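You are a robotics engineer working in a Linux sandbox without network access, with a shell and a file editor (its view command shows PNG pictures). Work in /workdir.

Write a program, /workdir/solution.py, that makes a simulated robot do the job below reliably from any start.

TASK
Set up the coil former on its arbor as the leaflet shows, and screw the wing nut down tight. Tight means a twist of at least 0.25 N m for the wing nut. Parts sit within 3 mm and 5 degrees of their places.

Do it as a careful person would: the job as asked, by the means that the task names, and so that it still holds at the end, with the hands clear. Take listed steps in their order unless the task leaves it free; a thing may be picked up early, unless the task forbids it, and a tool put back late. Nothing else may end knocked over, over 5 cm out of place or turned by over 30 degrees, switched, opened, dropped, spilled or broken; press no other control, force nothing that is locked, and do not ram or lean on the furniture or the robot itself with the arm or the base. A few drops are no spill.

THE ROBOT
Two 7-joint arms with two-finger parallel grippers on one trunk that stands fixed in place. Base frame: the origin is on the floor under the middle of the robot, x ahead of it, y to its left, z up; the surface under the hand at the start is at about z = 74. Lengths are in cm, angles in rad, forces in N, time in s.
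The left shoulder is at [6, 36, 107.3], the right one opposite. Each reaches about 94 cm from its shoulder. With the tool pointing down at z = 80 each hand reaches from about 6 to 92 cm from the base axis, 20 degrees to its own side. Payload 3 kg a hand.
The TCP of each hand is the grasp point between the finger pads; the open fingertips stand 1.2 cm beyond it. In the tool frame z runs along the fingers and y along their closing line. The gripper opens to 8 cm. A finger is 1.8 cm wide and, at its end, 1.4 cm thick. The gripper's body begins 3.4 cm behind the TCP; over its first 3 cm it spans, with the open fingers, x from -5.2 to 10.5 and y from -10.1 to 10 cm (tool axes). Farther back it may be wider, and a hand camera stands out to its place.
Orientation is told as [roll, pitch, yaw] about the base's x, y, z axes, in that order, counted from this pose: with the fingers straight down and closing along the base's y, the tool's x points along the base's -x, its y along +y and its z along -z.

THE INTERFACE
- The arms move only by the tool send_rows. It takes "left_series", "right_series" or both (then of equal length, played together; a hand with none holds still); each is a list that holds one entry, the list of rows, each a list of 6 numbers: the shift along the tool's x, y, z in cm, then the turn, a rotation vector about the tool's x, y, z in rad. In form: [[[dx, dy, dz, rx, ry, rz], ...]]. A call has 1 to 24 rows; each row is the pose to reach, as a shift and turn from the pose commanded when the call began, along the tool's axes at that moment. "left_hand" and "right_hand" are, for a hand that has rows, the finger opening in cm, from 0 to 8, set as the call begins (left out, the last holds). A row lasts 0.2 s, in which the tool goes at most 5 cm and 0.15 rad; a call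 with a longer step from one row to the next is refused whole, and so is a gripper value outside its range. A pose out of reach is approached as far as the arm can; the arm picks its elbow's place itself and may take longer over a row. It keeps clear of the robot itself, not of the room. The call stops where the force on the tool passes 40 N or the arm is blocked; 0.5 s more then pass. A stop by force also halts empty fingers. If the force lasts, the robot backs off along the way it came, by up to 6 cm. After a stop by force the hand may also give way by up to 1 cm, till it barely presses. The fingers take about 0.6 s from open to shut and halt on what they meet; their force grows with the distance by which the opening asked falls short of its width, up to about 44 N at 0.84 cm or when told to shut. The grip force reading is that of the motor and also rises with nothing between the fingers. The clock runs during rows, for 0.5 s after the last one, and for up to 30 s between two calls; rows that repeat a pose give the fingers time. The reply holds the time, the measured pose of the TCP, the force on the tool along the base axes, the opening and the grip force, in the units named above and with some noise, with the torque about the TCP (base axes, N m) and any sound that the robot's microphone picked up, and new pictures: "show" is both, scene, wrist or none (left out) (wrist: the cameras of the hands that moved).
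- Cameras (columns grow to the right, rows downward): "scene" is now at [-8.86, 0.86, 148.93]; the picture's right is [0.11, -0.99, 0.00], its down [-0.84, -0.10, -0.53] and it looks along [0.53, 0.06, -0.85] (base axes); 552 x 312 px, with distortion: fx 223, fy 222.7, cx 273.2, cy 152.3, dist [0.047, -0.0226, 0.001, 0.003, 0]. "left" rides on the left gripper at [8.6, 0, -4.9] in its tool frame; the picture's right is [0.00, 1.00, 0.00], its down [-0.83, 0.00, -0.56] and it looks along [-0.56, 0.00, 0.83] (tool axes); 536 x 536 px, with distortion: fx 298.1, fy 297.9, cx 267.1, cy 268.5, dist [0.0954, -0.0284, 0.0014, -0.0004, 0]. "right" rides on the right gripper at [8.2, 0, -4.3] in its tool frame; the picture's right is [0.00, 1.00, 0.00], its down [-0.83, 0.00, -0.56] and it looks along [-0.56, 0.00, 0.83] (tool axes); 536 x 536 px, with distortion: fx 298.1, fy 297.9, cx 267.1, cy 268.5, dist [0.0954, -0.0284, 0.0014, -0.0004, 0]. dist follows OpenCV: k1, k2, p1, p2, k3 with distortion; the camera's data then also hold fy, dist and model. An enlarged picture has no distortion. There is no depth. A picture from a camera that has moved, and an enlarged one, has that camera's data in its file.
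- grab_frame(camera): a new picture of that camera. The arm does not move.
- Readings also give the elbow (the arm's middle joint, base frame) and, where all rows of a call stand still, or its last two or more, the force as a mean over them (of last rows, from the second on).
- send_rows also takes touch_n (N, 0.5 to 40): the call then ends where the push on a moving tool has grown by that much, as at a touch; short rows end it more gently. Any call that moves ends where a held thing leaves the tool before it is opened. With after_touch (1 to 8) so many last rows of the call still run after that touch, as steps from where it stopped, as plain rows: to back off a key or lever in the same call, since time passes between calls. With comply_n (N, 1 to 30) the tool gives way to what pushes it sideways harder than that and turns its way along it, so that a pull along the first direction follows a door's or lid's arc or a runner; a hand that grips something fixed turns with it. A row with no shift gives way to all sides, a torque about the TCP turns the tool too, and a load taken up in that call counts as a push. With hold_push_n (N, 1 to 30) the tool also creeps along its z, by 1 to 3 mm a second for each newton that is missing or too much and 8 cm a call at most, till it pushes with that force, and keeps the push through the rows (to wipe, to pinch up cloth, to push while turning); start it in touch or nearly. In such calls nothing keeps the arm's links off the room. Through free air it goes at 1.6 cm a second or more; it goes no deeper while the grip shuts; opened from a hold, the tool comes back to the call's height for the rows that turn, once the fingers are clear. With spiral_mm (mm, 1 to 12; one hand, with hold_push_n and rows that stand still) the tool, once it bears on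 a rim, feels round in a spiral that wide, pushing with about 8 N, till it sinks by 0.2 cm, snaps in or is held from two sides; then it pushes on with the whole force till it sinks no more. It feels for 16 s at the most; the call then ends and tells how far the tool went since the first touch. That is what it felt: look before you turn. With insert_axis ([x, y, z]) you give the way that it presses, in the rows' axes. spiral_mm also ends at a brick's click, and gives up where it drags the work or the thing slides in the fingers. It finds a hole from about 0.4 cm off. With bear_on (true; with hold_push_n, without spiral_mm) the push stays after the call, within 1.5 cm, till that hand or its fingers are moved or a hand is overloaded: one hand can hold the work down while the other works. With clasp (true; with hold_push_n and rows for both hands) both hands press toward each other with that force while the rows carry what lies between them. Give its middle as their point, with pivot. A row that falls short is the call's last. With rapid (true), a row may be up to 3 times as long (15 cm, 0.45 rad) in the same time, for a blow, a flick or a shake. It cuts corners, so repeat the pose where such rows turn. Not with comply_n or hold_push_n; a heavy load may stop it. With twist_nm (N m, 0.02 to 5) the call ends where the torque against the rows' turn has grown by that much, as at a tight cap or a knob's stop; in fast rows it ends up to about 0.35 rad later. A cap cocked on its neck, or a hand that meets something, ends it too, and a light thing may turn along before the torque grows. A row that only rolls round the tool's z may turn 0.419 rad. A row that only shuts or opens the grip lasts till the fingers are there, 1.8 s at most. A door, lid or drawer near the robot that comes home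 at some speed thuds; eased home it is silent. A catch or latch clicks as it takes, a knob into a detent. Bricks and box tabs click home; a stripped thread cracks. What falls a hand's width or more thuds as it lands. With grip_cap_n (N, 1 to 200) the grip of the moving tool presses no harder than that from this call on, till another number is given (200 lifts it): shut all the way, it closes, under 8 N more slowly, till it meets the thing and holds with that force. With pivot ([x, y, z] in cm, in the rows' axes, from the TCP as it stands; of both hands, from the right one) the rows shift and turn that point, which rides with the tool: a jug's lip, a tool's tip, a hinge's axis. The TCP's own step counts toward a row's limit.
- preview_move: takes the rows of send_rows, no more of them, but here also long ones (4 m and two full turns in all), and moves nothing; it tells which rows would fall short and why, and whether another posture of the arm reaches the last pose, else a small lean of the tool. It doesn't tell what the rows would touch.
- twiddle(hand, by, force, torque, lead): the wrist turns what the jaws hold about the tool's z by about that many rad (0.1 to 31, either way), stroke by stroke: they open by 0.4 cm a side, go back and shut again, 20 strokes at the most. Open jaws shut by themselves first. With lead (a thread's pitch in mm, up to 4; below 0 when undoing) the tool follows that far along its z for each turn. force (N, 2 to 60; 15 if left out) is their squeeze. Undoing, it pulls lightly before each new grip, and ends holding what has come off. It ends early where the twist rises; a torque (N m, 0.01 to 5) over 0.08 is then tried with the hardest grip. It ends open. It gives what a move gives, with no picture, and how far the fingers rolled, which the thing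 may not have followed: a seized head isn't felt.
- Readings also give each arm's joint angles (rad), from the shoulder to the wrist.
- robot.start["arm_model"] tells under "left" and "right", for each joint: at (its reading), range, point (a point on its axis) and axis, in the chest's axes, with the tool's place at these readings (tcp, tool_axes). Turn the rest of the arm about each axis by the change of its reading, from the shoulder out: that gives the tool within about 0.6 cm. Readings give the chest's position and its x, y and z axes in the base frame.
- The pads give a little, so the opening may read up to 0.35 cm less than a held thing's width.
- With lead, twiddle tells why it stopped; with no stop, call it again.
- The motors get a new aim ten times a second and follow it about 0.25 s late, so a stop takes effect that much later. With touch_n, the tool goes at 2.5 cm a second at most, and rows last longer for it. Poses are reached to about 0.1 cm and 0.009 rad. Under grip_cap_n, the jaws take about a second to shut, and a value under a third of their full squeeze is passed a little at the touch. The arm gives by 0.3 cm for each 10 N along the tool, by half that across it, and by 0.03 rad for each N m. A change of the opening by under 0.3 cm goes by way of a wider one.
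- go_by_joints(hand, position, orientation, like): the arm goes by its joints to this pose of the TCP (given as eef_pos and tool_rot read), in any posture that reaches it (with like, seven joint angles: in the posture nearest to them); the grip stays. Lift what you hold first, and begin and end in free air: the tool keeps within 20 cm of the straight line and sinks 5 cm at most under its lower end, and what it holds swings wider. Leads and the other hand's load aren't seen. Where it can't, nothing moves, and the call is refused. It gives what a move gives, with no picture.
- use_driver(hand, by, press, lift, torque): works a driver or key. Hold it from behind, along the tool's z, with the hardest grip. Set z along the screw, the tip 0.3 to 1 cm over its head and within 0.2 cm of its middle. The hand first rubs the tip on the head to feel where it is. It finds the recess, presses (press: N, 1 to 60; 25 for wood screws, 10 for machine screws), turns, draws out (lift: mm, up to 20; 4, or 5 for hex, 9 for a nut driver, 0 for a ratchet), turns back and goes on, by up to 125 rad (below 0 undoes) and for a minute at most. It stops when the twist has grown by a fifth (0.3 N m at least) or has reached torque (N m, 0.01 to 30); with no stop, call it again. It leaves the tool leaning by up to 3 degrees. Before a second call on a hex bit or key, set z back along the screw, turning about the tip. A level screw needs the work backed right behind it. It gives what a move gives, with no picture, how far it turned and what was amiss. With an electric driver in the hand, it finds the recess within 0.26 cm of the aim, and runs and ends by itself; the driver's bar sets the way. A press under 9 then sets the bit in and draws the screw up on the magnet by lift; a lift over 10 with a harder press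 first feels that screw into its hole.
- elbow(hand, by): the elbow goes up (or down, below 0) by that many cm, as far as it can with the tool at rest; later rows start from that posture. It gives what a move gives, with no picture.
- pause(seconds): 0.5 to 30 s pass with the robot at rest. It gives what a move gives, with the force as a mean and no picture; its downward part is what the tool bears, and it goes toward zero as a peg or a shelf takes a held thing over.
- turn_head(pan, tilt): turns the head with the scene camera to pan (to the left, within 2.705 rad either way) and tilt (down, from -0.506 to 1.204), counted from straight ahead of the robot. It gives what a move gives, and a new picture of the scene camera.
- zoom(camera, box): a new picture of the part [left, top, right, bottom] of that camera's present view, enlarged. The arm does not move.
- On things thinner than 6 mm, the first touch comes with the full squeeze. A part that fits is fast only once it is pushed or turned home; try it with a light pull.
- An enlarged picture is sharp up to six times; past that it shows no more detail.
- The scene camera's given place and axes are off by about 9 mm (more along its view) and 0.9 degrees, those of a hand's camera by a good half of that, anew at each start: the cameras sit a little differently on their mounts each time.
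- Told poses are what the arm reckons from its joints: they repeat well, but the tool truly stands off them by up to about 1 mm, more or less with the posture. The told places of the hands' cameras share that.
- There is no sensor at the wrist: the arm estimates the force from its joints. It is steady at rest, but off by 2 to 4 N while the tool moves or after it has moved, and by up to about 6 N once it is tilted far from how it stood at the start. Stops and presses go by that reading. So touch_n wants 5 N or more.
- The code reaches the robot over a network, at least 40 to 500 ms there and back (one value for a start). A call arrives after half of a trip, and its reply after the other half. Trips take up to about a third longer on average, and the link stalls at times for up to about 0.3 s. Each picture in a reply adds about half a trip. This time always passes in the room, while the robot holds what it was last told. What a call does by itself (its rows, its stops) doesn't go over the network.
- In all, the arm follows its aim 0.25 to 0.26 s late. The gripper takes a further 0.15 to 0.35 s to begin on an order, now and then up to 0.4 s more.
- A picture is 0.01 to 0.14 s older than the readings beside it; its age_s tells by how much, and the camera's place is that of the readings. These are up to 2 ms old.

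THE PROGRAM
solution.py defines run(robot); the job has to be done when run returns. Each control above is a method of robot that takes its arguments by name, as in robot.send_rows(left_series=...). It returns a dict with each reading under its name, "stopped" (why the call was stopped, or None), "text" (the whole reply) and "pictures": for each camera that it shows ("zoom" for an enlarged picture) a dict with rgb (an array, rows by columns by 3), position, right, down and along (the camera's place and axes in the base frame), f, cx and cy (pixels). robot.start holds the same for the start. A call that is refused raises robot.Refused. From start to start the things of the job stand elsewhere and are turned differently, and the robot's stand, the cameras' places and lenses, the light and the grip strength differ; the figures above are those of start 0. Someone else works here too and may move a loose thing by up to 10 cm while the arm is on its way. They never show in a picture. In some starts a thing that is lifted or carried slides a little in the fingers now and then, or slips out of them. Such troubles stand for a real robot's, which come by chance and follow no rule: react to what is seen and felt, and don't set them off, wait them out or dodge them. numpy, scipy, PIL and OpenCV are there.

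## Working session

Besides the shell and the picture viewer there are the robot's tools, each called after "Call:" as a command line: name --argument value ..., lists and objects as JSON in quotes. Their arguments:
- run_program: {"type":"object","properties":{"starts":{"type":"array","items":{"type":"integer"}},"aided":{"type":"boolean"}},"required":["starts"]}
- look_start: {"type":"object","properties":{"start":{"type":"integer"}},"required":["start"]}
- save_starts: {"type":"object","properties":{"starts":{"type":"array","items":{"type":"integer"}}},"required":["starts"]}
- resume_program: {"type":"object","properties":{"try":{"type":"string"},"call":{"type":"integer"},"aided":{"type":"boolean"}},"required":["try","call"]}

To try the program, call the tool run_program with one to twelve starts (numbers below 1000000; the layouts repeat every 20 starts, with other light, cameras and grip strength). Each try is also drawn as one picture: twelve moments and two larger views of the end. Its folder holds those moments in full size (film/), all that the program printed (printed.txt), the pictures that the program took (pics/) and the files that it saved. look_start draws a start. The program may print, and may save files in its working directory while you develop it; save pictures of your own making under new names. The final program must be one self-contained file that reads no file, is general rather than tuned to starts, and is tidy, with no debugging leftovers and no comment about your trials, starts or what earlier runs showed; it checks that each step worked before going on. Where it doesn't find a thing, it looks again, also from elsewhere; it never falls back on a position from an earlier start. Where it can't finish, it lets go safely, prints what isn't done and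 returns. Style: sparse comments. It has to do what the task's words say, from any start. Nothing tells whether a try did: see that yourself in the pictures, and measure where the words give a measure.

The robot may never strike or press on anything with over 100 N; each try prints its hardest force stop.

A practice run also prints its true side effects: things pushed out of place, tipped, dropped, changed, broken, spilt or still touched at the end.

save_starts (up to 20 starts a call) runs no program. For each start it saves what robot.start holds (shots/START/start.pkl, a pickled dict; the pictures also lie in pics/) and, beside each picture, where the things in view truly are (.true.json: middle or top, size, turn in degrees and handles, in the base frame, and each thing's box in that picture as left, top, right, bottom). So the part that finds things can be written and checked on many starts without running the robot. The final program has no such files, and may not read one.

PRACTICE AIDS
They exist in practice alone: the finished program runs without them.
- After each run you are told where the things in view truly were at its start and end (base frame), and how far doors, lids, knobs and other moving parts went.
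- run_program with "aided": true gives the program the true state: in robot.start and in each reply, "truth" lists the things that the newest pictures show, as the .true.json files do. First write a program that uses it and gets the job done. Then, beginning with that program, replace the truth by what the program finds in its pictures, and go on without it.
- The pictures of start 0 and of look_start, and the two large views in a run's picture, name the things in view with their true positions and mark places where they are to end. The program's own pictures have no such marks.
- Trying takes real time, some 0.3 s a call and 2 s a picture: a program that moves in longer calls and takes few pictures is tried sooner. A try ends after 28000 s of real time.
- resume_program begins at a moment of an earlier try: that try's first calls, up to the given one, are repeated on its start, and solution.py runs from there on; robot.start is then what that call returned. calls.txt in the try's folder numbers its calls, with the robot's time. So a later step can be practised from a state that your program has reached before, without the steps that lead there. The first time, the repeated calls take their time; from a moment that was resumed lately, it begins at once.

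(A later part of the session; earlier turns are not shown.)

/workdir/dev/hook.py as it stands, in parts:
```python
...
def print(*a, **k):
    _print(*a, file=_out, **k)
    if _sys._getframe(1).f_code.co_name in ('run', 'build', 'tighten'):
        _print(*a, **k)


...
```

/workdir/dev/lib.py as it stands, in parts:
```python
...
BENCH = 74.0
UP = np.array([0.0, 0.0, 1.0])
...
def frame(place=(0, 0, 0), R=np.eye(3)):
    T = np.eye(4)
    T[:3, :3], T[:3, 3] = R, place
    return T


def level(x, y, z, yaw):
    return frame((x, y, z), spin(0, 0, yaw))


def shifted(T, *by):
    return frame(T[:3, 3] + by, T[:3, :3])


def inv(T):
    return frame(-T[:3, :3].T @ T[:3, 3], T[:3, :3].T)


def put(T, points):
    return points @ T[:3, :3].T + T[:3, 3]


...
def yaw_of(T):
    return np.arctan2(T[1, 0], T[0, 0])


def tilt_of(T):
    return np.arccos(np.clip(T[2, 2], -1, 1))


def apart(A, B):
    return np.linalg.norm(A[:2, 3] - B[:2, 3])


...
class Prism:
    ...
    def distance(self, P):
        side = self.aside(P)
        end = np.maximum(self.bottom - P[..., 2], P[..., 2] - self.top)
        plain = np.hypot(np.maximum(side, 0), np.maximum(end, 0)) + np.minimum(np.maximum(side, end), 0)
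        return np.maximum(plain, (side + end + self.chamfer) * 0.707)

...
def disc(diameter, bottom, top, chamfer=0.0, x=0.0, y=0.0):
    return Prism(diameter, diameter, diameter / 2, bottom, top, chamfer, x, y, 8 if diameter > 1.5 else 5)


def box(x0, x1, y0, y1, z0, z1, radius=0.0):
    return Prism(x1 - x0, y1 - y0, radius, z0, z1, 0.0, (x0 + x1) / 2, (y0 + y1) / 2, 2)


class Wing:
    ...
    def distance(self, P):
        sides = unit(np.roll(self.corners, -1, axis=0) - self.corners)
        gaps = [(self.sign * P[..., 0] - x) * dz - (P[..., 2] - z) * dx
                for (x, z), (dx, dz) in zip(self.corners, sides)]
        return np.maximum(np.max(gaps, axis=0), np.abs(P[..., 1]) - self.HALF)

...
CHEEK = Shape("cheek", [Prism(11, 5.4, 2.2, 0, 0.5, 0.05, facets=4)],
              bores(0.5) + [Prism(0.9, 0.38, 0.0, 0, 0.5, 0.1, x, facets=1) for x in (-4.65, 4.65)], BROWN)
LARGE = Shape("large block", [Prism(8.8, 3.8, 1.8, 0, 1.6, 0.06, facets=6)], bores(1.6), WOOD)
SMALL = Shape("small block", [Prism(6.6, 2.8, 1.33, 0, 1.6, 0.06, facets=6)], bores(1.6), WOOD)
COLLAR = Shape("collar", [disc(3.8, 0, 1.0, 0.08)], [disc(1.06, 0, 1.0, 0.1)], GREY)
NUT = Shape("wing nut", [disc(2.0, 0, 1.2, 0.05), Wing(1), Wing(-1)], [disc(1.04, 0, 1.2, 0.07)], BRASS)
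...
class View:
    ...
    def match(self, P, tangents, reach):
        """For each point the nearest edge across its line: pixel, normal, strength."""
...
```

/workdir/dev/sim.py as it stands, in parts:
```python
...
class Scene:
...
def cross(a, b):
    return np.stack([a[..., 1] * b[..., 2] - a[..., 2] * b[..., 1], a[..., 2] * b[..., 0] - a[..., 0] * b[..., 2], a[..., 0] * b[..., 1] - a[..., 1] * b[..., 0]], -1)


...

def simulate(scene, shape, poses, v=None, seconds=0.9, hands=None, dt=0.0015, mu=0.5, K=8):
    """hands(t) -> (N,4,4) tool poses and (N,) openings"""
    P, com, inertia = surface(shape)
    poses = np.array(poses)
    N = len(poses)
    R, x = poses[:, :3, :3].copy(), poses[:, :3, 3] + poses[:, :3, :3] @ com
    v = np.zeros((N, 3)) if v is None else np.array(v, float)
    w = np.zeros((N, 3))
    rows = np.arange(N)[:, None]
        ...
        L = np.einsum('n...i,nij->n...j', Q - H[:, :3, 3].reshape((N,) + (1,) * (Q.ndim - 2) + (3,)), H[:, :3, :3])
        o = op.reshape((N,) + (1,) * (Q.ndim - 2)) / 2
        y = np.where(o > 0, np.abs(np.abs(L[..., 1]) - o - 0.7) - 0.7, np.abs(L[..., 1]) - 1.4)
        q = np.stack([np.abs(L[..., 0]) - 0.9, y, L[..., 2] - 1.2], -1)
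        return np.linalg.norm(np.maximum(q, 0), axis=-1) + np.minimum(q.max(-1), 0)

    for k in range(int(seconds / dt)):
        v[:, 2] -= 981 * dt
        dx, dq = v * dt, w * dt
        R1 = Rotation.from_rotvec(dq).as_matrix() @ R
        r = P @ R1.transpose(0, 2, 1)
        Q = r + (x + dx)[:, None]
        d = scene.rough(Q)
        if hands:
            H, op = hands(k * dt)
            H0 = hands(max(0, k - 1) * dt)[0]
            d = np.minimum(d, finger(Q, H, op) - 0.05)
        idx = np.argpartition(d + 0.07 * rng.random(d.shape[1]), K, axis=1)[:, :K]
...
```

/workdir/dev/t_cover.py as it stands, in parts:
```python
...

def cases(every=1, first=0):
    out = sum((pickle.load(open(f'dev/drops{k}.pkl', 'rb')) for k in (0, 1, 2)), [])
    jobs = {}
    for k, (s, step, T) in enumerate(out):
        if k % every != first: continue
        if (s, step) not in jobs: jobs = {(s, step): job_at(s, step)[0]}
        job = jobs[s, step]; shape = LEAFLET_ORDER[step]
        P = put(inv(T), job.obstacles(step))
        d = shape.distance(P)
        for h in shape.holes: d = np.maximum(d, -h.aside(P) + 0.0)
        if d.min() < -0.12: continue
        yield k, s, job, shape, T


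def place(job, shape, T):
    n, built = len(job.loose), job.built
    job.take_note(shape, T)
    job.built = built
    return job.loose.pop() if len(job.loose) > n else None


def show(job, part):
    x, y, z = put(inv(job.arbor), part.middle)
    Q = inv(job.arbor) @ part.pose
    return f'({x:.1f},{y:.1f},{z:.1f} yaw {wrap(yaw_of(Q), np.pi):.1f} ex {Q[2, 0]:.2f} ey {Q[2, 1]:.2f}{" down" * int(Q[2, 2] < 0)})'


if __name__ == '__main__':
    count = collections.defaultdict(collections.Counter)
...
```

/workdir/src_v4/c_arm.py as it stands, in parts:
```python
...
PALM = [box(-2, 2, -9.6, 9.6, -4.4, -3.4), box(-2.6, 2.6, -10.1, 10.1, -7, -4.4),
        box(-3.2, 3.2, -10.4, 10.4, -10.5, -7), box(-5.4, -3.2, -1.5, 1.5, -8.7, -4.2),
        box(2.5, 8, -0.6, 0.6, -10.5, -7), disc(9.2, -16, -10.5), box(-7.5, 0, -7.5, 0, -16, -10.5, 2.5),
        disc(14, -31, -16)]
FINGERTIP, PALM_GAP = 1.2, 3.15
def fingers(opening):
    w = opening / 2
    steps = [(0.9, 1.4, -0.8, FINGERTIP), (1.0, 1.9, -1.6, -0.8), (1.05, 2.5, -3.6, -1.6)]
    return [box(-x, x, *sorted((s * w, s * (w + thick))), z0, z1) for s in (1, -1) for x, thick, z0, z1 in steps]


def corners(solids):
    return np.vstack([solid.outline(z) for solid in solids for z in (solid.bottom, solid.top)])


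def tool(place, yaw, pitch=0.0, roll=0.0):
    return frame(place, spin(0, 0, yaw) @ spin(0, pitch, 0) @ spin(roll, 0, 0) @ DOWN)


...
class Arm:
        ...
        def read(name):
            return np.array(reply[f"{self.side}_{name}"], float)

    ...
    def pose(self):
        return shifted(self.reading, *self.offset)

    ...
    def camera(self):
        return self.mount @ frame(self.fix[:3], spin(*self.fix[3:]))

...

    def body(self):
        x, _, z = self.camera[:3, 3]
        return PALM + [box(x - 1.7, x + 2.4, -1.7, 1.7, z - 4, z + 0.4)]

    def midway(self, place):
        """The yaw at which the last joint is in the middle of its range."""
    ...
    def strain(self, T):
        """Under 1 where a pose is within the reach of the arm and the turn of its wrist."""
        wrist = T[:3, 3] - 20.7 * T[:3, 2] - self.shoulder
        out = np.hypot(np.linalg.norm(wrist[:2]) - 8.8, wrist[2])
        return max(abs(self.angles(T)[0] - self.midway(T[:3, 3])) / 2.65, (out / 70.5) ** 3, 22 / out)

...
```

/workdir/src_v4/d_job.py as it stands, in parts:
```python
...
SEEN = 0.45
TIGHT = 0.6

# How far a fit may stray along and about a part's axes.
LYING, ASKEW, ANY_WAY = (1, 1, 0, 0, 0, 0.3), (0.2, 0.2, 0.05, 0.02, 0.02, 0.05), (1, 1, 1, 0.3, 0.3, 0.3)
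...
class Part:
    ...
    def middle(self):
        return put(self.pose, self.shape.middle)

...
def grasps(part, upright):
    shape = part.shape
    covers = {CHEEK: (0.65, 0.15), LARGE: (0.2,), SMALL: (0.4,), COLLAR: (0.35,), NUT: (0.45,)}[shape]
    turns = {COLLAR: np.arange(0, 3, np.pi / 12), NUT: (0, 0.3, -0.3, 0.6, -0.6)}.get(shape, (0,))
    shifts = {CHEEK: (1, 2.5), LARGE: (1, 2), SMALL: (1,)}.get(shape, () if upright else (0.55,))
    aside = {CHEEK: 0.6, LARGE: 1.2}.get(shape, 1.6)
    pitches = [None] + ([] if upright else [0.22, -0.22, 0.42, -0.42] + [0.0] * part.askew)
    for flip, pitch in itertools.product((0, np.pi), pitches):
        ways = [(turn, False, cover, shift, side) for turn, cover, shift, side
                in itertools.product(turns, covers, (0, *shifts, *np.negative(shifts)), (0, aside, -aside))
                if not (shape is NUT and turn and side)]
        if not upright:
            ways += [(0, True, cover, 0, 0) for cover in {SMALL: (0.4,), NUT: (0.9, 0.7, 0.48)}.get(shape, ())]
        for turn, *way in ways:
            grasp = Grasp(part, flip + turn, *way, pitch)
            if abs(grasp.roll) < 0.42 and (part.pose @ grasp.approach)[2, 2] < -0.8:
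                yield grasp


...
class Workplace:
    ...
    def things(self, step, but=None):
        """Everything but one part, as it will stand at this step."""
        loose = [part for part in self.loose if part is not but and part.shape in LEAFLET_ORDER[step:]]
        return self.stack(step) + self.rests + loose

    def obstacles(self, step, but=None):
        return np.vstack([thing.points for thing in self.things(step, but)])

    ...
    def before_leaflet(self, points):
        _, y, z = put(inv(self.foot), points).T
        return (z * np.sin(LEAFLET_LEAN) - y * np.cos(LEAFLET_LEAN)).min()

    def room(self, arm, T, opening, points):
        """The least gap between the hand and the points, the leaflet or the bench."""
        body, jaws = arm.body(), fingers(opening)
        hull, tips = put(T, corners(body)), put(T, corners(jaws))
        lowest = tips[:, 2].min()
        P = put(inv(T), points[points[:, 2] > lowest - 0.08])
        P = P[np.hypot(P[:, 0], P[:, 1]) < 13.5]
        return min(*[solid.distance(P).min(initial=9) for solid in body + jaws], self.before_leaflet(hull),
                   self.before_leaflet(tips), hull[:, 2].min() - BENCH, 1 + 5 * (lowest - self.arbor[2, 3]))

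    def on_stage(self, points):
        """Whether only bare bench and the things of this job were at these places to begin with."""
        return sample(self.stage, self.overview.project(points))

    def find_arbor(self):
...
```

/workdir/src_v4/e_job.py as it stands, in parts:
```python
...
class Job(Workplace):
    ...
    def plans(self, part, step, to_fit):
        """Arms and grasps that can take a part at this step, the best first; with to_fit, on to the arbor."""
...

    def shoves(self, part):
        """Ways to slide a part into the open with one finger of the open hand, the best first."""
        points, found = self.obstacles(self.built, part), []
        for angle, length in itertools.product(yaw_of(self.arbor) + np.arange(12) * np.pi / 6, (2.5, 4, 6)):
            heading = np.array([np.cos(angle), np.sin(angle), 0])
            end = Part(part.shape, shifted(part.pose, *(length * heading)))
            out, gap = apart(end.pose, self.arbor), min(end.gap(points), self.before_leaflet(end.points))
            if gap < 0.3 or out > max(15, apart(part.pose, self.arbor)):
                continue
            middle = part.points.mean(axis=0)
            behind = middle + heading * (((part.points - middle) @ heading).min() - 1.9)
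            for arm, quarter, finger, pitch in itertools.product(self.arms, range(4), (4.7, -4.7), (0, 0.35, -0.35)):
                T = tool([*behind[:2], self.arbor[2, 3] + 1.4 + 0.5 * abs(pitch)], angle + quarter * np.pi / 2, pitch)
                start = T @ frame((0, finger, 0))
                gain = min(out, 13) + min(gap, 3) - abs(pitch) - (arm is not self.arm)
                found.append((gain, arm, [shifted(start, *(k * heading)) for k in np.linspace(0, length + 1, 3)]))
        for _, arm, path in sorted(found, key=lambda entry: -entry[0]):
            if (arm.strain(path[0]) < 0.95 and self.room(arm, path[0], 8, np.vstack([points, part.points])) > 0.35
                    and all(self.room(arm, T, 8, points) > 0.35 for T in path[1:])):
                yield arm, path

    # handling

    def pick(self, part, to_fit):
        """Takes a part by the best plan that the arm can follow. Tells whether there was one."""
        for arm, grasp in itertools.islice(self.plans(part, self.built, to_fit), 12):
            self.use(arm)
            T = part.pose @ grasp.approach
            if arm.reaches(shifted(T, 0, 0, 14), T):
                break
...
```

```bash
cd /workdir && python3 - <<'EOF'
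import re
p='src/c_arm.py'; s=open(p).read()
s=s.replace('''def tool(place, yaw''','''@functools.lru_cache(maxsize=None)
def hand(opening, x, z):
    """The solids of a hand whose camera is at x and z, the corners of its body and those of its fingers."""
    body = PALM + [box(x - 1.7, x + 2.4, -1.7, 1.7, z - 4, z + 0.4)]
    return body + fingers(opening), corners(body), corners(fingers(opening))


def tool(place, yaw''')
s=s.replace('''    def body(self):
        x, _, z = self.camera[:3, 3]
        return PALM + [box(x - 1.7, x + 2.4, -1.7, 1.7, z - 4, z + 0.4)]

''','')
open(p,'w').write(s)
p='src/d_job.py'; s=open(p).read()
s=s.replace('''        body, jaws = arm.body(), fingers(opening)
        hull, tips = put(T, corners(body)), put(T, corners(jaws))
''','''        solids, hull, tips = hand(round(opening, 1), *arm.camera[[0, 2], 3].round(1))
        hull, tips = put(T, hull), put(T, tips)
''').replace("for solid in body + jaws]","for solid in solids]")
open(p,'w').write(s)
p='src/e_job.py'; s=open(p).read()
a,b=s.index("    def shoves(self, part):"),s.index("    # handling")
s=s[:a]+'''    def outlook(self, part, points):
        """By cm of a part's shift over the bench: the toll for passing there, and that from there into the open."""
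        flat = level(*part.middle[:2], self.arbor[2, 3], yaw_of(part.pose))
        shifts = np.dstack(np.meshgrid(np.arange(-SLIDE, SLIDE + 1), np.arange(-SLIDE, SLIDE + 1), 0, indexing="ij"))
        places, P = flat[:3, 3] + shifts, put(inv(flat), points[points[:, 2] < BENCH + 2][::3])
        gap = np.array([part.shape.body.aside(P - row[:, None]).min(axis=1) for row in shifts @ flat[:3, :3]])
        front = -put(inv(self.foot), places)[..., 1]
        gap = np.minimum(gap, front - np.ptp(part.points @ self.foot[:3, 1]) / 2) - (part.shape is NUT)
        out = np.linalg.norm(places - self.arbor[:3, 3], axis=2)
        toll = 1 + 4 * np.maximum(-gap, 0) + 9 * (1 - self.on_stage(places)) * (front > 6)
        ahead = toll + 3 * (np.maximum(2.8 - gap, 0) + np.maximum(13 - out, 0) + np.maximum(9 - front, 0))
        for k in range(2 * SLIDE):
            step = cv2.getStructuringElement(cv2.MORPH_CROSS if k % 2 else cv2.MORPH_RECT, (3, 3))
            ahead = np.minimum(ahead, cv2.erode(ahead, step) + toll)
        return toll, ahead

    def contacts(self, part, heading):
        """Where a fingertip may start to move a part: the point, whether it presses on top, and how well it serves."""
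        P, side, floor = part.points - part.middle, np.cross(UP, heading), self.arbor[2, 3] - part.middle[2]
        top, steep = P[:, 2].max(), abs(part.pose[2, 2]) < 0.5
        for z, share in itertools.product((floor + 0.2, floor + 1.25, max(top - 0.8, floor + 0.6)), (0, 0.3, -0.3)):
            aside = share * np.ptp(P @ side)
            met = P[(P[:, 2] > z + 0.2) & (np.abs(P @ side - aside) < 1.2)]
            if len(met):
                topples = steep * (z > 0) * abs(heading @ part.pose[:3, 2])
                start = part.middle + aside * side + ((met @ heading).min() - 2) * heading + z * UP
                yield start, False, 5 * topples - 10 * abs(share) - 0.5 * (z - floor)
        if part.shape in (CHEEK, COLLAR) and tilt_of(part.pose) < 0.6:
            for x, y in itertools.product(part.shape.body.core[0] * np.array([0, 0.6, -0.6, 1.2, -1.2]), (0, 1, -1)):
                start = put(part.pose, np.array([x, y * (part.shape.width / 2 - 1), part.shape.height]))
                yield start + 1.7 * tilt_of(part.pose) * UP, True, 1 - 0.2 * abs(x) - 0.5 * abs(y)

    def shoves(self, part):
        """Ways to slide a part toward the open with a fingertip, the best first: arm, opening, path, pressing."""
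        points = self.obstacles(self.built, part)
        toll, ahead = self.outlook(part, points)
        queue, count = [], itertools.count()
        for angle in yaw_of(self.arbor) + np.arange(16) * np.pi / 8:
            steps = np.outer(np.arange(11), (np.cos(angle), np.sin(angle), 0))
            cells = tuple(steps[:, :2].round().astype(int).T + SLIDE)
            gains = ahead[SLIDE, SLIDE] - ahead[cells] - 0.5 * (np.cumsum(toll[cells]) - toll[SLIDE, SLIDE])
            gains[:3] = -99
            for start, pressing, merit in self.contacts(part, steps[1]):
                for yaw, pitch, finger in itertools.product(yaw_of(self.arbor) + np.arange(12) * np.pi / 6,
                                                            (0, 0.4, -0.35, 0.8), (0,) if pressing else (0, 4.7, -4.7)):
                    worth = gains + merit - abs(pitch) - 0.5 * abs(np.sin(2 * (yaw - angle))) * (not pressing)
                    if worth.max() > -2:
                        queue.append((-worth.max(), next(count), worth, steps, start, pressing, yaw, pitch, finger))
        heapq.heapify(queue)
        while queue:
            _, k, worth, *way = heapq.heappop(queue)
            if worth is None:
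                yield way
                continue
            steps, start, pressing, yaw, pitch, finger = way
            T = tool(start + 0.9 * abs(np.sin(pitch)) * UP, yaw, pitch) @ frame((0, finger, -FINGERTIP))
            arm, opening = min(self.arms, key=lambda arm: max(arm.strain(T), 0.8) + 0.05 * (arm is not self.arm)), 8 * bool(finger)
            around = points if pressing else np.vstack([points, part.points])
            if arm.strain(T) < 0.97 and all(self.room(arm, shifted(T, 0, 0, z), opening, around) > 0.3 for z in (0, 3, 6)):
                path = list(itertools.takewhile(lambda S: self.room(arm, S, opening, points) > 0.3 and arm.strain(S) < 0.97,
                                                (shifted(T, *step) for step in steps[:worth.argmax() + 1])))
                if worth[:len(path)].max() > -2:
                    heapq.heappush(queue, (-worth[:len(path)].max(), k, None, arm, opening, path, pressing))

'''+s[b:]
open(p,'w').write(s)
p='src/d_job.py'; s=open(p).read()
s=s.replace("TIGHT = 0.6\n","TIGHT = 0.6\nSLIDE = 22\n")
open(p,'w').write(s)
s=open('dev/sim.py').read()
s=s.replace("hands=None, dt","hands=None, pull=None, dt")
s=s.replace('''        dx, dq = v * dt, w * dt
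''','''        if pull:
            rp = R @ (pull[0] - com)
            gap = (pull[1](k * dt) - (x + rp))[:, :2]
            F = 4000 * gap + 120 * ((pull[1](k * dt + dt) - pull[1](k * dt)) / dt - v - cross(w, rp))[:, :2]
            F = np.c_[F * np.minimum(1, 2500 / np.maximum(np.linalg.norm(F, axis=1), 1e-9))[:, None], np.full(N, -2000.0)]
            v = v + F * dt
            w = w + np.einsum('nij,nj->ni', (R / inertia) @ R.transpose(0, 2, 1), cross(rp, F)) * dt
        dx, dq = v * dt, w * dt
''')
open('dev/sim.py','w').write(s)
EOF
./mk.sh; cat > dev/t_loop.py <<'EOF'
import sys; sys.path.insert(0, 'dev')
from t_cover import *


def act(job, scene, part, way):
    arm, opening, path, pressing = way
    A, B = path[0], path[-1]
    span = np.linalg.norm(B[:3, 3] - A[:3, 3]); time_ = span / 12
    at = lambda t: shifted(A, *((B[:3, 3] - A[:3, 3]) * min(1, t / time_)))
    if pressing:
        tip = put(A, np.array([0, 0, 1.2]))
        local = put(inv(part.pose), tip); local[2] = part.shape.height
        p0 = put(part.pose, local)
        T = simulate(scene, part.shape, [part.pose], seconds=time_ + 0.1, pull=(local, lambda t: (p0 + at(t)[:3, 3] - A[:3, 3])[None]))[0][0]
    else:
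        T = part.pose
        for k in range(0, int(span) + 1, 1):   # stop where it jams
            t0 = k / 12
            (S,), _, jam = simulate(scene, part.shape, [T], seconds=1 / 12, hands=lambda t: (at(t0 + t)[None], np.array([float(opening)])))
            if jam[0] > 0.12: break
            T = S
    return simulate(scene, part.shape, [T], seconds=0.4)[0][0]


if __name__ == '__main__':
    count = collections.defaultdict(collections.Counter)
    t0 = time.time(); last = None
    only = sys.argv[3:] 
    for k, s, job, shape, T in cases(int(sys.argv[1]), int(sys.argv[2])):
        if only and shape.name.split()[0] not in only: continue
        if last is not job: scene, last = Scene(job.things(job.built), job.arbor, job.foot), job
        log = []
        for n in range(7):
            part = place(job, shape, T)
            if part is None or shape is NUT and apart(part.pose, job.arbor) < 0.3 and tilt_of(T) < 0.15: kind = 'seated'; break
            log.append(show(job, part))
            if any(job.plans(part, job.built, True)): kind = 'ok'; break
            if any(job.plans(part, job.built, False)): kind = 'ok'; break
            way = next(job.shoves(part), None)
            if way is None: kind = 'stuck'; break
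            d = put(inv(job.arbor), way[2][-1][:3, 3]) - put(inv(job.arbor), way[2][0][:3, 3])
            log.append(f"{'drag' if way[3] else 'push'}[{d[0]:.0f},{d[1]:.0f}]")
            T = act(job, scene, part, way)
        else: kind = 'loop'
        count[shape.name][kind + (str(n) if kind == 'ok' else '')] += 1
        if kind in ('stuck', 'loop'): print(k, s, job.built, shape.name, kind, ' '.join(log[:7]), flush=True)
    for n, c in count.items(): print(n, dict(sorted(c.items())))
    print(time.time() - t0)
EOF
export OMP_NUM_THREADS=1; (timeout 560 python3 dev/t_loop.py 11 0 > /tmp/l0.txt 2>&1 & timeout 560 python3 dev/t_loop.py 11 5 > /tmp/l1.txt 2>&1; wait); cut -c1-260 /tmp/l0.txt /tmp/l1.txt
```

```text
220 1 6 wing nut stuck (-2.9,10.8,1.0 yaw 0.2 ex -0.00 ey -1.00 down)
286 2 3 small block stuck (1.0,9.6,0.8 yaw 0.2 ex 0.00 ey 0.00)
374 3 2 cheek stuck (-2.4,8.1,0.2 yaw 0.0 ex 0.00 ey 0.00) push[3,0] (0.0,8.1,0.2 yaw 0.0 ex 0.00 ey 0.00)
396 3 3 small block stuck (-0.5,9.8,0.8 yaw -0.3 ex 0.00 ey 0.00) push[3,0] (1.1,9.9,0.8 yaw -0.3 ex 0.00 ey 0.00)
418 3 5 collar stuck (-2.0,5.5,0.5 yaw -0.1 ex 0.00 ey 0.00)
638 5 4 cheek loop (-0.5,5.2,0.9 yaw -0.3 ex 0.06 ey -0.18) push[3,3] (-0.5,5.2,0.9 yaw -0.3 ex 0.06 ey -0.18) push[3,3] (-0.4,5.2,0.9 yaw -0.3 ex 0.06 ey -0.18) push[3,3] (-0.4,5.2,0.9 yaw -0.3 ex 0.06 ey -0.18)
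792 7 0 cheek loop (1.9,5.5,1.0 yaw -0.4 ex 0.11 ey -0.14) drag[-2,2] (-0.2,7.4,0.2 yaw -0.4 ex 0.00 ey 0.00) drag[-10,0] (-10.0,7.3,0.2 yaw -0.4 ex 0.00 ey 0.00) drag[-3,0] (-12.7,7.3,0.2 yaw -0.4 ex 0.00 ey 0.00)
814 7 1 large block stuck (3.9,9.5,0.8 yaw -0.1 ex 0.00 ey 0.00)
913 8 1 large block stuck (1.5,10.3,0.8 yaw 0.1 ex 0.00 ey 0.00) push[4,0] (4.9,10.6,0.8 yaw 0.1 ex 0.00 ey 0.00)
946 8 3 small block stuck (-0.3,11.9,1.6 yaw 0.1 ex 0.00 ey 0.70)
979 8 5 collar stuck (1.8,6.4,0.5 yaw -0.1 ex 0.00 ey 0.00)
1111 9 6 wing nut stuck (-4.8,9.0,0.6 yaw 1.1 ex 0.00 ey 0.00) push[5,0] (-1.1,9.0,0.6 yaw 1.1 ex 0.00 ey 0.00)
1452 12 6 wing nut loop (3.7,5.0,0.6 yaw -0.5 ex 0.00 ey 0.00) push[7,0] (4.3,5.3,0.6 yaw -0.9 ex 0.00 ey 0.00) push[6,0] (4.3,5.3,0.6 yaw -0.9 ex 0.00 ey 0.00) push[6,0] (4.3,5.3,0.6 yaw -0.9 ex 0.00 ey 0.00)
1485 13 1 large block stuck (1.8,10.0,0.8 yaw 0.0 ex 0.00 ey 0.00)
1529 13 4 cheek loop (-0.3,-3.9,2.6 yaw -0.0 ex -0.00 ey 0.91) push[4,-4] (-0.3,-3.8,2.6 yaw -0.0 ex -0.00 ey 0.91) push[4,-4] (-0.2,-3.8,2.6 yaw -0.0 ex -0.00 ey 0.92) push[4,-4] (-0.1,-3.8,2.6 yaw 0.0 ex -0.00 ey 0.93)
1540 13 5 collar stuck (-2.5,4.8,1.1 yaw -1.4 ex 0.32 ey -0.13)
1584 14 1 large block stuck (-1.9,11.2,1.3 yaw 0.0 ex 0.02 ey -0.28) push[-3,0] (-3.7,11.1,1.3 yaw 0.1 ex 0.08 ey -0.15) push[-3,0] (-6.4,10.8,0.8 yaw 0.0 ex 0.00 ey 0.00)
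1628 14 3 small block stuck (2.5,5.4,1.9 yaw 0.8 ex -0.18 ey 0.94) push[4,2] (1.9,6.2,1.4 yaw 0.8 ex 0.00 ey 0.46) push[5,2] (4.7,7.4,0.8 yaw 1.1 ex 0.00 ey 0.00)
1639 14 4 cheek stuck (-1.3,1.4,9.2 yaw 0.2 ex -0.00 ey -0.86) push[-0,-10] (-1.4,4.0,5.4 yaw 0.1 ex -0.14 ey -0.82) push[-5,2] (-4.8,3.8,2.5 yaw 0.2 ex -0.00 ey -0.87) push[-3,6] (-4.8,7.8,0.9 yaw -0.1 ex 0.11 ey 0.01)
1661 14 5 collar stuck (1.8,8.5,0.5 yaw -0.2 ex 0.00 ey 0.00)
1760 15 5 collar stuck (-3.5,5.9,0.5 yaw -1.1 ex 0.00 ey 0.00)
1782 15 6 wing nut stuck (1.9,10.0,1.2 yaw -0.1 ex 0.00 ey -0.82 down)
1848 16 3 small block stuck (-2.2,9.6,0.8 yaw -0.3 ex 0.00 ey 0.00) push[4,0] (0.5,9.3,0.8 yaw -0.4 ex 0.00 ey 0.00)
1903 16 6 wing nut stuck (-3.0,8.6,0.6 yaw -0.7 ex 0.00 ey 0.00) push[3,0] (-1.7,8.5,0.6 yaw -1.0 ex 0.00 ey 0.00)
1958 17 3 small block stuck (2.1,7.5,0.8 yaw 0.3 ex 0.00 ey 0.00) push[3,3] (4.2,9.4,0.8 yaw 0.2 ex 0.00 ey 0.00)
2046 18 1 large block stuck (-1.0,9.4,0.8 yaw 0.0 ex 0.00 ey 0.00) push[-3,0] (-2.7,9.4,0.8 yaw 0.0 ex 0.00 ey 0.00) push[4,0] (-0.0,9.4,0.8 yaw 0.0 ex 0.00 ey 0.00) push[-3,0] (-1.7,9.4,0.8 yaw 0.0 ex 0.00 ey 0.00)
2090 18 4 cheek loop (-0.8,4.6,1.0 yaw 0.0 ex -0.02 ey -0.27) push[2,2] (-0.4,4.8,0.9 yaw -0.0 ex 0.01 ey -0.25) push[-3,3] (-0.4,4.9,0.9 yaw 0.0 ex -0.00 ey -0.24) push[-2,2] (-0.4,4.9,0.9 yaw 0.0 ex -0.00 ey -0.24)
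2123 18 6 wing nut loop (8.7,-1.0,0.6 yaw -1.1 ex 0.00 ey 0.00) push[4,2] (8.7,-1.0,0.6 yaw -1.1 ex 0.00 ey 0.00) push[4,2] (8.7,-1.0,0.6 yaw -1.1 ex 0.00 ey 0.00) push[4,2] (8.7,-1.0,0.6 yaw -1.1 ex 0.00 ey 0.00)
2156 19 1 large block loop (-2.9,6.2,1.4 yaw 0.2 ex -0.04 ey 0.26) push[10,0] (-0.6,6.2,0.8 yaw 0.3 ex 0.00 ey 0.00) push[7,0] (2.8,6.2,0.8 yaw 0.3 ex 0.00 ey 0.00) push[6,0] (3.4,6.2,0.8 yaw 0.3 ex 0.00 ey 0.00)
cheek {'loop': 4, 'ok0': 13, 'ok1': 13, 'ok2': 10, 'ok3': 5, 'ok4': 3, 'ok5': 2, 'seated': 7, 'stuck': 2}
small block {'ok0': 13, 'ok1': 3, 'ok2': 2, 'ok4': 1, 'seated': 1, 'stuck': 6}
collar {'ok0': 14, 'ok1': 1, 'seated': 2, 'stuck': 5}
wing nut {'loop': 2, 'ok0': 11, 'ok1': 1, 'ok2': 2, 'ok3': 1, 'ok4': 1, 'seated': 7, 'stuck': 4}
large block {'loop': 1, 'ok0': 11, 'ok1': 2, 'ok2': 2, 'ok4': 1, 'stuck': 5}
485.2306797504425
93 0 5 collar stuck (0.3,5.9,0.5 yaw 0.4 ex 0.00 ey 0.00)
159 1 2 cheek stuck (-4.2,7.3,0.2 yaw -0.0 ex 0.00 ey 0.00)
170 1 3 small block stuck (2.1,9.3,0.8 yaw -0.2 ex 0.00 ey 0.00)
368 3 2 cheek stuck (1.5,7.7,0.2 yaw -0.5 ex 0.00 ey 0.00)
390 3 3 small block stuck (-2.5,9.2,0.8 yaw 0.1 ex 0.00 ey 0.00) push[4,-2] (0.3,8.6,0.8 yaw 0.2 ex 0.00 ey 0.00)
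434 3 6 wing nut loop (-3.4,9.2,1.2 yaw 0.5 ex 0.00 ey 0.82 down) push[3,-1] (-3.1,9.3,1.2 yaw 0.5 ex -0.00 ey 0.82 down) push[3,-1] (-3.1,9.3,1.2 yaw 0.6 ex -0.00 ey 0.82 down) push[3,-1] (-3.2,9.3,1.2 yaw 0.6 ex -0.00 ey 0.82 down)
500 4 3 small block stuck (2.1,9.5,0.8 yaw 0.1 ex 0.00 ey 0.00)
544 4 6 wing nut stuck (1.7,9.9,1.2 yaw -0.3 ex 0.00 ey 0.82 down)
577 5 1 large block stuck (0.8,9.5,0.8 yaw -0.2 ex 0.00 ey 0.00) push[3,0] (2.5,9.3,0.8 yaw -0.3 ex 0.00 ey 0.00) push[3,0] (4.3,9.2,0.8 yaw -0.3 ex 0.00 ey 0.00)
698 6 1 large block stuck (-0.1,10.4,2.7 yaw 0.7 ex 0.41 ey 0.34)
929 8 2 cheek stuck (-8.9,6.6,0.2 yaw 1.1 ex 0.00 ey 0.00) drag[-1,-3] (-10.0,4.1,0.2 yaw 1.0 ex 0.00 ey 0.00)
1105 9 6 wing nut stuck (-0.6,7.2,0.6 yaw 0.3 ex 0.00 ey 0.00) push[2,2] (-0.5,7.6,0.6 yaw -0.1 ex 0.00 ey 0.00)
1380 12 2 cheek stuck (-0.5,7.9,0.2 yaw 0.3 ex 0.00 ey 0.00) push[3,-1] (0.8,7.4,0.2 yaw 0.4 ex 0.00 ey 0.00)
1479 13 1 large block stuck (3.4,8.4,0.8 yaw -0.3 ex 0.00 ey 0.00)
1732 15 3 small block stuck (-1.7,8.3,0.8 yaw 0.6 ex 0.00 ey 0.00) push[3,0] (-0.1,8.3,0.8 yaw 0.6 ex 0.00 ey 0.00)
1754 15 4 cheek stuck (0.2,1.2,9.4 yaw -0.0 ex 0.00 ey -0.92) push[2,5] (0.1,5.1,0.9 yaw -0.1 ex 0.02 ey -0.23) push[2,2] (0.1,5.0,0.9 yaw -0.0 ex 0.00 ey -0.24) push[3,3] (0.1,5.0,0.9 yaw -0.0 ex -0.00 ey -0.24)
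1765 15 5 collar stuck (0.9,6.3,0.5 yaw 0.3 ex 0.00 ey 0.00)
1820 16 1 large block stuck (3.1,7.9,2.5 yaw -0.9 ex 0.00 ey 0.00) push[4,0] (4.2,8.2,2.2 yaw -0.5 ex -0.29 ey -0.26) push[4,0] (6.3,8.0,1.7 yaw -0.6 ex -0.15 ey -0.25) push[4,-2] (8.2,7.2,0.8 yaw -0.7 ex 0.00 ey 0.00)
1842 16 3 small block stuck (-2.4,10.0,0.8 yaw -0.1 ex 0.00 ey 0.00) push[4,0] (0.4,9.9,0.8 yaw -0.1 ex 0.00 ey 0.00)
1930 17 1 large block stuck (1.8,11.1,0.8 yaw -0.2 ex 0.00 ey 0.00) push[5,0] (5.5,10.7,0.8 yaw -0.3 ex 0.00 ey 0.00) push[3,0] (7.1,10.7,0.8 yaw -0.3 ex 0.00 ey 0.00)
1952 17 3 small block stuck (-0.9,11.2,0.8 yaw -0.2 ex 0.00 ey 0.00) push[6,0] (3.8,10.9,0.8 yaw -0.3 ex 0.00 ey 0.00)
2018 18 0 cheek stuck (-2.5,7.4,0.2 yaw 0.4 ex 0.00 ey 0.00)
2238 19 6 wing nut stuck (1.3,6.7,1.2 yaw -0.4 ex 0.00 ey 0.82 down)
large block {'ok0': 15, 'ok1': 2, 'ok2': 1, 'ok3': 2, 'stuck': 5}
cheek {'ok0': 17, 'ok1': 15, 'ok2': 10, 'ok3': 8, 'ok4': 3, 'ok5': 1, 'seated': 8, 'stuck': 6}
small block {'ok0': 16, 'ok1': 4, 'seated': 1, 'stuck': 6}
collar {'ok0': 19, 'ok1': 1, 'seated': 2, 'stuck': 2}
wing nut {'loop': 1, 'ok0': 13, 'ok1': 3, 'ok4': 3, 'ok5': 1, 'seated': 5, 'stuck': 3}
275.709632396698
```

```bash
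cd /workdir && python3 - <<'EOF'
p='src/d_job.py'; s=open(p).read()
a,b=s.index("    def room(self"),s.index("    def on_stage")
s=s[:a]+'''    def room(self, arm, T, opening, points):
        """The least gap between the hand and the points, the leaflet or the bench; or any gap under 0.1."""
        solids, hull, tips = hand(round(opening, 1), *arm.camera[[0, 2], 3].round(1))
        hull, tips = put(T, hull), put(T, tips)
        lowest = tips[:, 2].min()
        gap = min(self.before_leaflet(np.vstack([hull, tips])), hull[:, 2].min() - BENCH, 1 + 5 * (lowest - self.arbor[2, 3]))
        if gap > 0.1:
            P = put(inv(T), points[points[:, 2] > lowest - 0.08])
            P = P[np.hypot(P[:, 0], P[:, 1]) < 13.5]
            for solid in solids:
                gap = min(gap, solid.distance(P).min(initial=9)) if gap > 0.1 else gap
        return gap

'''+s[b:]
s=s.replace("shifts = {CHEEK: (1, 2.5), LARGE: (1, 2), SMALL: (1,)}.get(shape, () if upright else (0.55,))",
 "shifts = {CHEEK: (1, 2.5, 3.3), LARGE: (1, 2, 2.6), SMALL: (1, 2)}.get(shape, (0.55,))[:-1 if upright else None]")
s=s.replace("[0.22, -0.22, 0.42, -0.42] + [0.0]","[0.22, -0.22, 0.42, -0.42, 0.62, 0.82] + [0.0]")
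s=s.replace("if abs(grasp.roll) < 0.42 and (part.pose @ grasp.approach)[2, 2] < -0.8:","if abs(grasp.roll) < 0.8 and (part.pose @ grasp.approach)[2, 2] < (-0.8 if upright else -0.62):")
open(p,'w').write(s)
p='src/c_arm.py'; s=open(p).read()
s=s.replace("disc(14, -31, -16)","disc(12, -31, -16)")
open(p,'w').write(s)
p='src/e_job.py'; s=open(p).read()
a,b=s.index("    def contacts(self"),s.index("    # handling")
s=s[:a]+'''    def contacts(self, part, heading):
        """Where a fingertip may start to move a part: the point, whether it presses on top, and how well it serves."""
        P, side, floor = part.points - part.middle, np.cross(UP, heading), self.arbor[2, 3] - part.middle[2]
        top, steep = P[:, 2].max(), abs(part.pose[2, 2]) < 0.5
        for z, share in itertools.product((floor + 0.2, floor + 1.25, max(top - 0.8, floor + 0.6)), (0, 0.3, -0.3)):
            aside = share * np.ptp(P @ side)
            met = P[(P[:, 2] > z + 0.2) & (np.abs(P @ side - aside) < 0.7)]
            if len(met):
                topples = steep * (z > 0) * abs(heading @ part.pose[:3, 2])
                start = part.middle + aside * side + ((met @ heading).min() - 1.9) * heading + z * UP
                yield start, False, 5 * topples - 10 * abs(share) - 0.5 * (z - floor)
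        if part.shape in (CHEEK, COLLAR) and tilt_of(part.pose) < 0.6:
            for x, y in itertools.product(part.shape.length * np.array([0, 0.18, -0.18, 0.36, -0.36]), (0, 1, -1)):
                start = np.array([x, y * (part.shape.width / 2 - 0.8), part.shape.height])
                if part.shape.body.aside(start) < -0.4:
                    yield put(part.pose, start) + 1.7 * tilt_of(part.pose) * UP, True, 1 - 0.2 * abs(x) - 0.5 * abs(y)

    def shoves(self, part):
        """Ways to slide a part toward the open with a fingertip, the best first: arm, opening, path, pressing."""
        points, queue = self.obstacles(self.built, part), []
        toll, ahead = self.outlook(part, points)
        around = np.vstack([points, part.points])
        for angle in yaw_of(self.arbor) + np.arange(16) * np.pi / 8:
            steps = np.outer(np.arange(11), (np.cos(angle), np.sin(angle), 0))
            cells = tuple(steps[:, :2].round().astype(int).T + SLIDE)
            gains = ahead[SLIDE, SLIDE] - ahead[cells] - 0.5 * (np.cumsum(toll[cells]) - toll[SLIDE, SLIDE])
            gains[:3] = -99
            for start, pressing, merit in self.contacts(part, steps[1]):
                for yaw, pitch, roll, finger in self.chance.uniform((0, -0.45, -0.5, -1.5), (7, 0.9, 0.5, 1.5), (300, 4)):
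                    finger = 0 if pressing else 4.7 * round(finger)
                    roll *= 0.2 if finger else abs(2 * roll)
                    worth = gains + merit - abs(pitch) - 2 * abs(roll) - abs(np.sin(2 * (yaw - angle))) * (not pressing)
                    if worth.max() > -2:
                        queue.append((-worth.max(), len(queue), worth, steps, start, pressing, finger, (yaw, pitch, roll)))
        heapq.heapify(queue)
        while queue:
            _, k, worth, *way = heapq.heappop(queue)
            if worth is None:
                yield way
                continue
            steps, start, pressing, finger, angles = way
            T, opening = tool(start, *angles) @ frame((0, finger, -FINGERTIP)), 8 * bool(finger)
            T = shifted(T, 0, 0, np.abs(T[2, :2]) @ (0.9, 0.7 if finger else 1.4))
            if all(self.room(self.arm, shifted(T, 0, 0, z), opening, points if pressing else around) > 0.3 for z in (0, 3, 6)):
                arm = min(self.arms, key=lambda arm: max(arm.strain(T), 0.8) + 0.05 * (arm is not self.arm))
                path = [shifted(T, *step) for step in steps[:worth.argmax() + 1]]
                path = list(itertools.takewhile(lambda S: arm.strain(S) < 0.97 and self.room(arm, S, opening, points) > 0.3, path))
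                if worth[:len(path)].max(initial=-9) > -2:
                    heapq.heappush(queue, (-worth[:len(path)].max(), k, None, arm, opening, path, pressing))

'''+s[b:]
open(p,'w').write(s)
EOF
./mk.sh; sed -i 's/    only = sys.argv\[3:\] /    only = sys.argv[3:]; ids = [int(a) for a in only if a.isdigit()]/; s/        if only and shape.name.split()\[0\] not in only: continue/        if only and shape.name.split()[0] not in only and k not in ids: continue/' dev/t_loop.py
sed -i 's/def cases(every=1, first=0):/def cases(every=1, first=0, ids=()):/; s/        if k % every != first: continue/        if k % every != first or ids and k not in ids: continue/' dev/t_cover.py
sed -i 's/cases(int(sys.argv\[1\]), int(sys.argv\[2\])):/cases(int(sys.argv[1]), int(sys.argv[2]), ids):/' dev/t_loop.py
export OMP_NUM_THREADS=1; A=$(grep '^[0-9]* [0-9]* [0-9] ' /tmp/l0.txt | cut -d' ' -f1); B=$(grep '^[0-9]* [0-9]* [0-9] ' /tmp/l1.txt | cut -d' ' -f1); echo $A > /tmp/A; echo $B > /tmp/B
(timeout 560 python3 dev/t_loop.py 1 0 $A > /tmp/m0.txt 2>&1 & timeout 560 python3 dev/t_loop.py 1 0 $B > /tmp/m1.txt 2>&1; wait); cut -c1-200 /tmp/m0.txt /tmp/m1.txt | sed 's/ ex -*0.00 ey -*0.00//g'
```

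```text
220 1 6 wing nut stuck (-2.9,10.8,1.0 yaw 0.2 ex -0.00 ey -1.00 down) push[3,-1] (-2.5,10.9,1.0 yaw 0.2 ex 0.20 ey -0.98 down)
286 2 3 small block stuck (1.0,9.6,0.8 yaw 0.2) push[4,0] (3.8,9.9,0.8 yaw 0.2)
396 3 3 small block stuck (-0.5,9.8,0.8 yaw -0.3) push[4,0] (2.3,9.6,0.8 yaw -0.4)
814 7 1 large block stuck (3.9,9.5,0.8 yaw -0.1)
913 8 1 large block stuck (1.5,10.3,0.8 yaw 0.1) push[5,0] (3.4,10.5,0.8 yaw 0.1) push[4,0] (6.1,10.6,0.8 yaw 0.1) push[3,0] (8.0,10.6,0.8 yaw 0.1 ex 0.
946 8 3 small block stuck (-0.3,11.9,1.6 yaw 0.1 ex 0.00 ey 0.70)
1111 9 6 wing nut stuck (-4.8,9.0,0.6 yaw 1.1) push[3,0] (-3.0,9.0,0.6 yaw 1.1)
1485 13 1 large block stuck (1.8,10.0,0.8 yaw 0.0) push[4,0] (4.5,10.0,0.8 yaw 0.0)
1540 13 5 collar stuck (-2.5,4.8,1.1 yaw -1.4 ex 0.32 ey -0.13) push[3,1] (-2.5,4.8,1.1 yaw -1.4 ex 0.33 ey -0.04) push[4,2] (-2.4,4.8,1.1 yaw -1.4 ex 0.33 ey -0.04) push[4,2] (-2.4,4.8,1.1 yaw -1.4 e
1584 14 1 large block stuck (-1.9,11.2,1.3 yaw 0.0 ex 0.02 ey -0.28) push[-3,0] (-3.7,11.1,1.3 yaw 0.1 ex 0.08 ey -0.14) push[-5,-2] (-7.0,10.7,0.8 yaw -0.1)
1782 15 6 wing nut stuck (1.9,10.0,1.2 yaw -0.1 ex 0.00 ey -0.82 down)
1848 16 3 small block stuck (-2.2,9.6,0.8 yaw -0.3) push[7,0] (3.4,8.8,0.8 yaw -0.6)
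1903 16 6 wing nut stuck (-3.0,8.6,0.6 yaw -0.7) push[3,-1] (-2.4,8.6,0.6 yaw -1.0)
2046 18 1 large block stuck (-1.0,9.4,0.8 yaw 0.0) push[5,0] (2.7,9.5,0.8 yaw 0.0)
2090 18 4 cheek stuck (-0.8,4.6,1.0 yaw 0.0 ex -0.02 ey -0.27) drag[-3,3] (-3.5,6.1,0.8 yaw -0.3 ex 0.04 ey -0.17) drag[3,1] (-1.6,7.3,0.2 yaw 0.0)
2156 19 1 large block loop (-2.9,6.2,1.4 yaw 0.2 ex -0.04 ey 0.26) push[10,0] (3.8,6.0,0.8 yaw 0.3) push[7,0] (3.8,6.0,0.8 yaw 0.3) push[7,0] (3.8,6.0,0.8 yaw 0.2 ex 0.
wing nut {'ok0': 1, 'ok2': 1, 'stuck': 4}
small block {'ok1': 1, 'ok2': 1, 'stuck': 4}
cheek {'ok3': 1, 'ok4': 2, 'ok6': 2, 'stuck': 1}
collar {'ok1': 4, 'stuck': 1}
large block {'loop': 1, 'stuck': 5}
109.5101671218872
390 3 3 small block stuck (-2.5,9.2,0.8 yaw 0.1) push[3,-1] (-0.7,8.6,0.8 yaw 0.2) push[4,0] (2.1,8.5,0.8 yaw 0.2) push[5,0] (6.0,9.1,0.8 yaw 0.4 ex 0.0
434 3 6 wing nut stuck (-3.4,9.2,1.2 yaw 0.5 ex 0.00 ey 0.82 down) push[4,0] (-0.6,9.3,1.0 yaw 0.7 ex 0.20 ey 0.98 down) push[3,0] (0.5,8.6,1.0 yaw 0.9 ex -0.34 ey 0.94 down)
500 4 3 small block stuck (2.1,9.5,0.8 yaw 0.1) push[4,0] (5.0,9.5,0.8 yaw 0.0)
544 4 6 wing nut stuck (1.7,9.9,1.2 yaw -0.3 ex 0.00 ey 0.82 down)
577 5 1 large block stuck (0.8,9.5,0.8 yaw -0.2) push[3,0] (2.5,9.4,0.8 yaw -0.2) push[3,0] (4.3,9.3,0.8 yaw -0.3)
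698 6 1 large block stuck (-0.1,10.4,2.7 yaw 0.7 ex 0.41 ey 0.34) push[6,-3] (2.0,9.8,0.8 yaw -0.0) push[4,0] (4.9,9.5,0.8 yaw -0.0) push[3,0] (6.8,9.4,0.8 yaw -0.1 ex 
929 8 2 cheek stuck (-8.9,6.6,0.2 yaw 1.1) drag[-1,-3] (-10.0,4.1,0.2 yaw 1.1)
1479 13 1 large block stuck (3.4,8.4,0.8 yaw -0.3)
1732 15 3 small block stuck (-1.7,8.3,0.8 yaw 0.6) push[5,0] (2.1,8.3,0.8 yaw 0.6) push[3,0] (4.0,8.2,0.8 yaw 0.6)
1765 15 5 collar stuck (0.9,6.3,0.5 yaw 0.3)
1842 16 3 small block stuck (-2.4,10.0,0.8 yaw -0.1) push[4,0] (0.5,9.9,0.8 yaw -0.1) push[3,0] (2.4,9.8,0.8 yaw -0.1)
1930 17 1 large block stuck (1.8,11.1,0.8 yaw -0.2) push[4,0] (4.6,11.0,0.8 yaw -0.2) push[3,0] (6.4,10.9,0.8 yaw -0.3)
1952 17 3 small block stuck (-0.9,11.2,0.8 yaw -0.2) push[6,0] (3.9,11.1,0.8 yaw -0.3)
2018 18 0 cheek stuck (-2.5,7.4,0.2 yaw 0.4)
collar {'ok1': 1, 'stuck': 1}
cheek {'ok2': 2, 'ok3': 1, 'ok4': 1, 'stuck': 2}
small block {'ok4': 1, 'stuck': 5}
wing nut {'ok1': 1, 'ok4': 1, 'stuck': 2}
large block {'ok3': 1, 'stuck': 4}
60.708417654037476
```

```bash
cd /workdir && python3 - <<'EOF'
import glob,re
for f in sorted(glob.glob('runs/02[0-2]_start*/trace.txt')):
    L=open(f).read().split('\n')
    for i,l in enumerate(L):
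        if l.startswith('start_nut'):
            tcp=None; rel=None; out=[]
            for m in L[i+1:i+16]:
                g=re.match(r'  #\d+ .*?-> \[\s*(\S+)\s+(\S+)\s+(\S+?)\s*\]',m)
                if g:
                    z=float(g.group(3))
                    if 'touch_n\': 9' in m and rel: out.append(f"down {z-rel:.2f} {'stop' if 'STOP' in m else ''}")
                    if 'hold_push' in m and rel: out.append(f"twisted {z-rel:.2f}"); break
                    tcp=z
                h=re.match(r'    f\d+_in_hand_wing sup (\S+) \[\s*(\S+)\s+(\S+)\s+(\S+?)\s*\].*err (\[.*?\])',m)
                if h: rel=tcp-float(h.group(4)); last=(h.group(1),h.group(5))
            print(f.split('/')[1],f'{rel:.2f}' if rel else None,last,out)
EOF
```

```text
Traceback (most recent call last):
  File "<stdin>", line 16, in <module>
NameError: name 'last' is not defined. Did you mean: 'list'?
```

```bash
cd /workdir && python3 - <<'EOF'
import glob,re
for f in sorted(glob.glob('runs/02[0-2]_start*/trace.txt')):
    L=open(f).read().split('\n')
    for i,l in enumerate(L):
        if l.startswith('start_nut'):
            tcp=None; rel=None; out=[]; last=None
            for m in L[i+1:i+16]:
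                g=re.match(r'  #\d+ .*?-> \[\s*(\S+)\s+(\S+)\s+(\S+?)\s*\]',m)
                if g:
                    z=float(g.group(3))
                    if 'touch_n\': 9' in m and rel: out.append(f"down {z-rel:.2f} {'stop' if 'STOP' in m else ''}")
                    if 'hold_push' in m and rel: out.append(f"twisted {z-rel:.2f}"); break
                    tcp=z
                h=re.match(r'    f\d+_in_hand_wing sup (\S+) \[\s*(\S+)\s+(\S+)\s+(\S+?)\s*\].*err (\[.*?\])',m)
                if h: rel=tcp-float(h.group(4)); last=(h.group(1),h.group(5))
            if rel: print(f.split('/')[1],f'{rel:.2f}',last,out)
EOF
```

```text
020_start9 0.99 ('0.38', '[0.32 0.97 0.28]') []
020_start9 1.32 ('0.80', '[ 0.17 -0.15  0.08]') ['down 10.88 stop', 'twisted 10.76']
021_start13 1.27 ('0.85', '[-0.09 -0.17  0.14]') ['down 10.92 ', 'twisted 10.87']
021_start18 1.18 ('0.82', '[0.02 0.05 0.13]') ['down 10.97 stop', 'twisted 10.92']
022_start20 1.24 ('0.85', '[-0.04 -0.31  0.06]') ['down 10.87 stop', 'twisted 10.84']
022_start21 1.38 ('0.87', '[-0.03  0.02 -0.02]') ['down 10.89 stop', 'twisted 10.82']
022_start22 1.22 ('0.86', '[0.02 0.1  0.22]') ['down 10.98 stop', 'twisted 10.88']
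022_start23 1.21 ('0.90', '[-0.08 -0.08  0.02]') ['down 10.90 stop', 'twisted 10.86']
022_start25 1.22 ('0.82', '[-0.02 -0.04  0.07]') ['down 10.94 stop', 'twisted 10.89']
022_start26 1.36 ('0.91', '[-0.13  0.13 -0.  ]') ['down 10.97 stop', 'twisted 10.88']
022_start27 1.17 ('0.81', '[ 0.07 -0.11  0.14]') ['down 10.96 stop', 'twisted 10.89']
022_start28 1.20 ('0.86', '[ 0.05 -0.06  0.14]') ['down 10.98 stop', 'twisted 10.92']
022_start29 1.24 ('0.76', '[-0.1  -0.16  0.13]') ['down 10.96 stop', 'twisted 10.89']
022_start30 1.85 ('0.85', '[-0.05 -0.25  0.1 ]') ['down 11.03 stop']
022_start31 1.10 ('0.83', '[-0.16  0.05  0.17]') ['down 10.96 stop', 'twisted 10.90']
```

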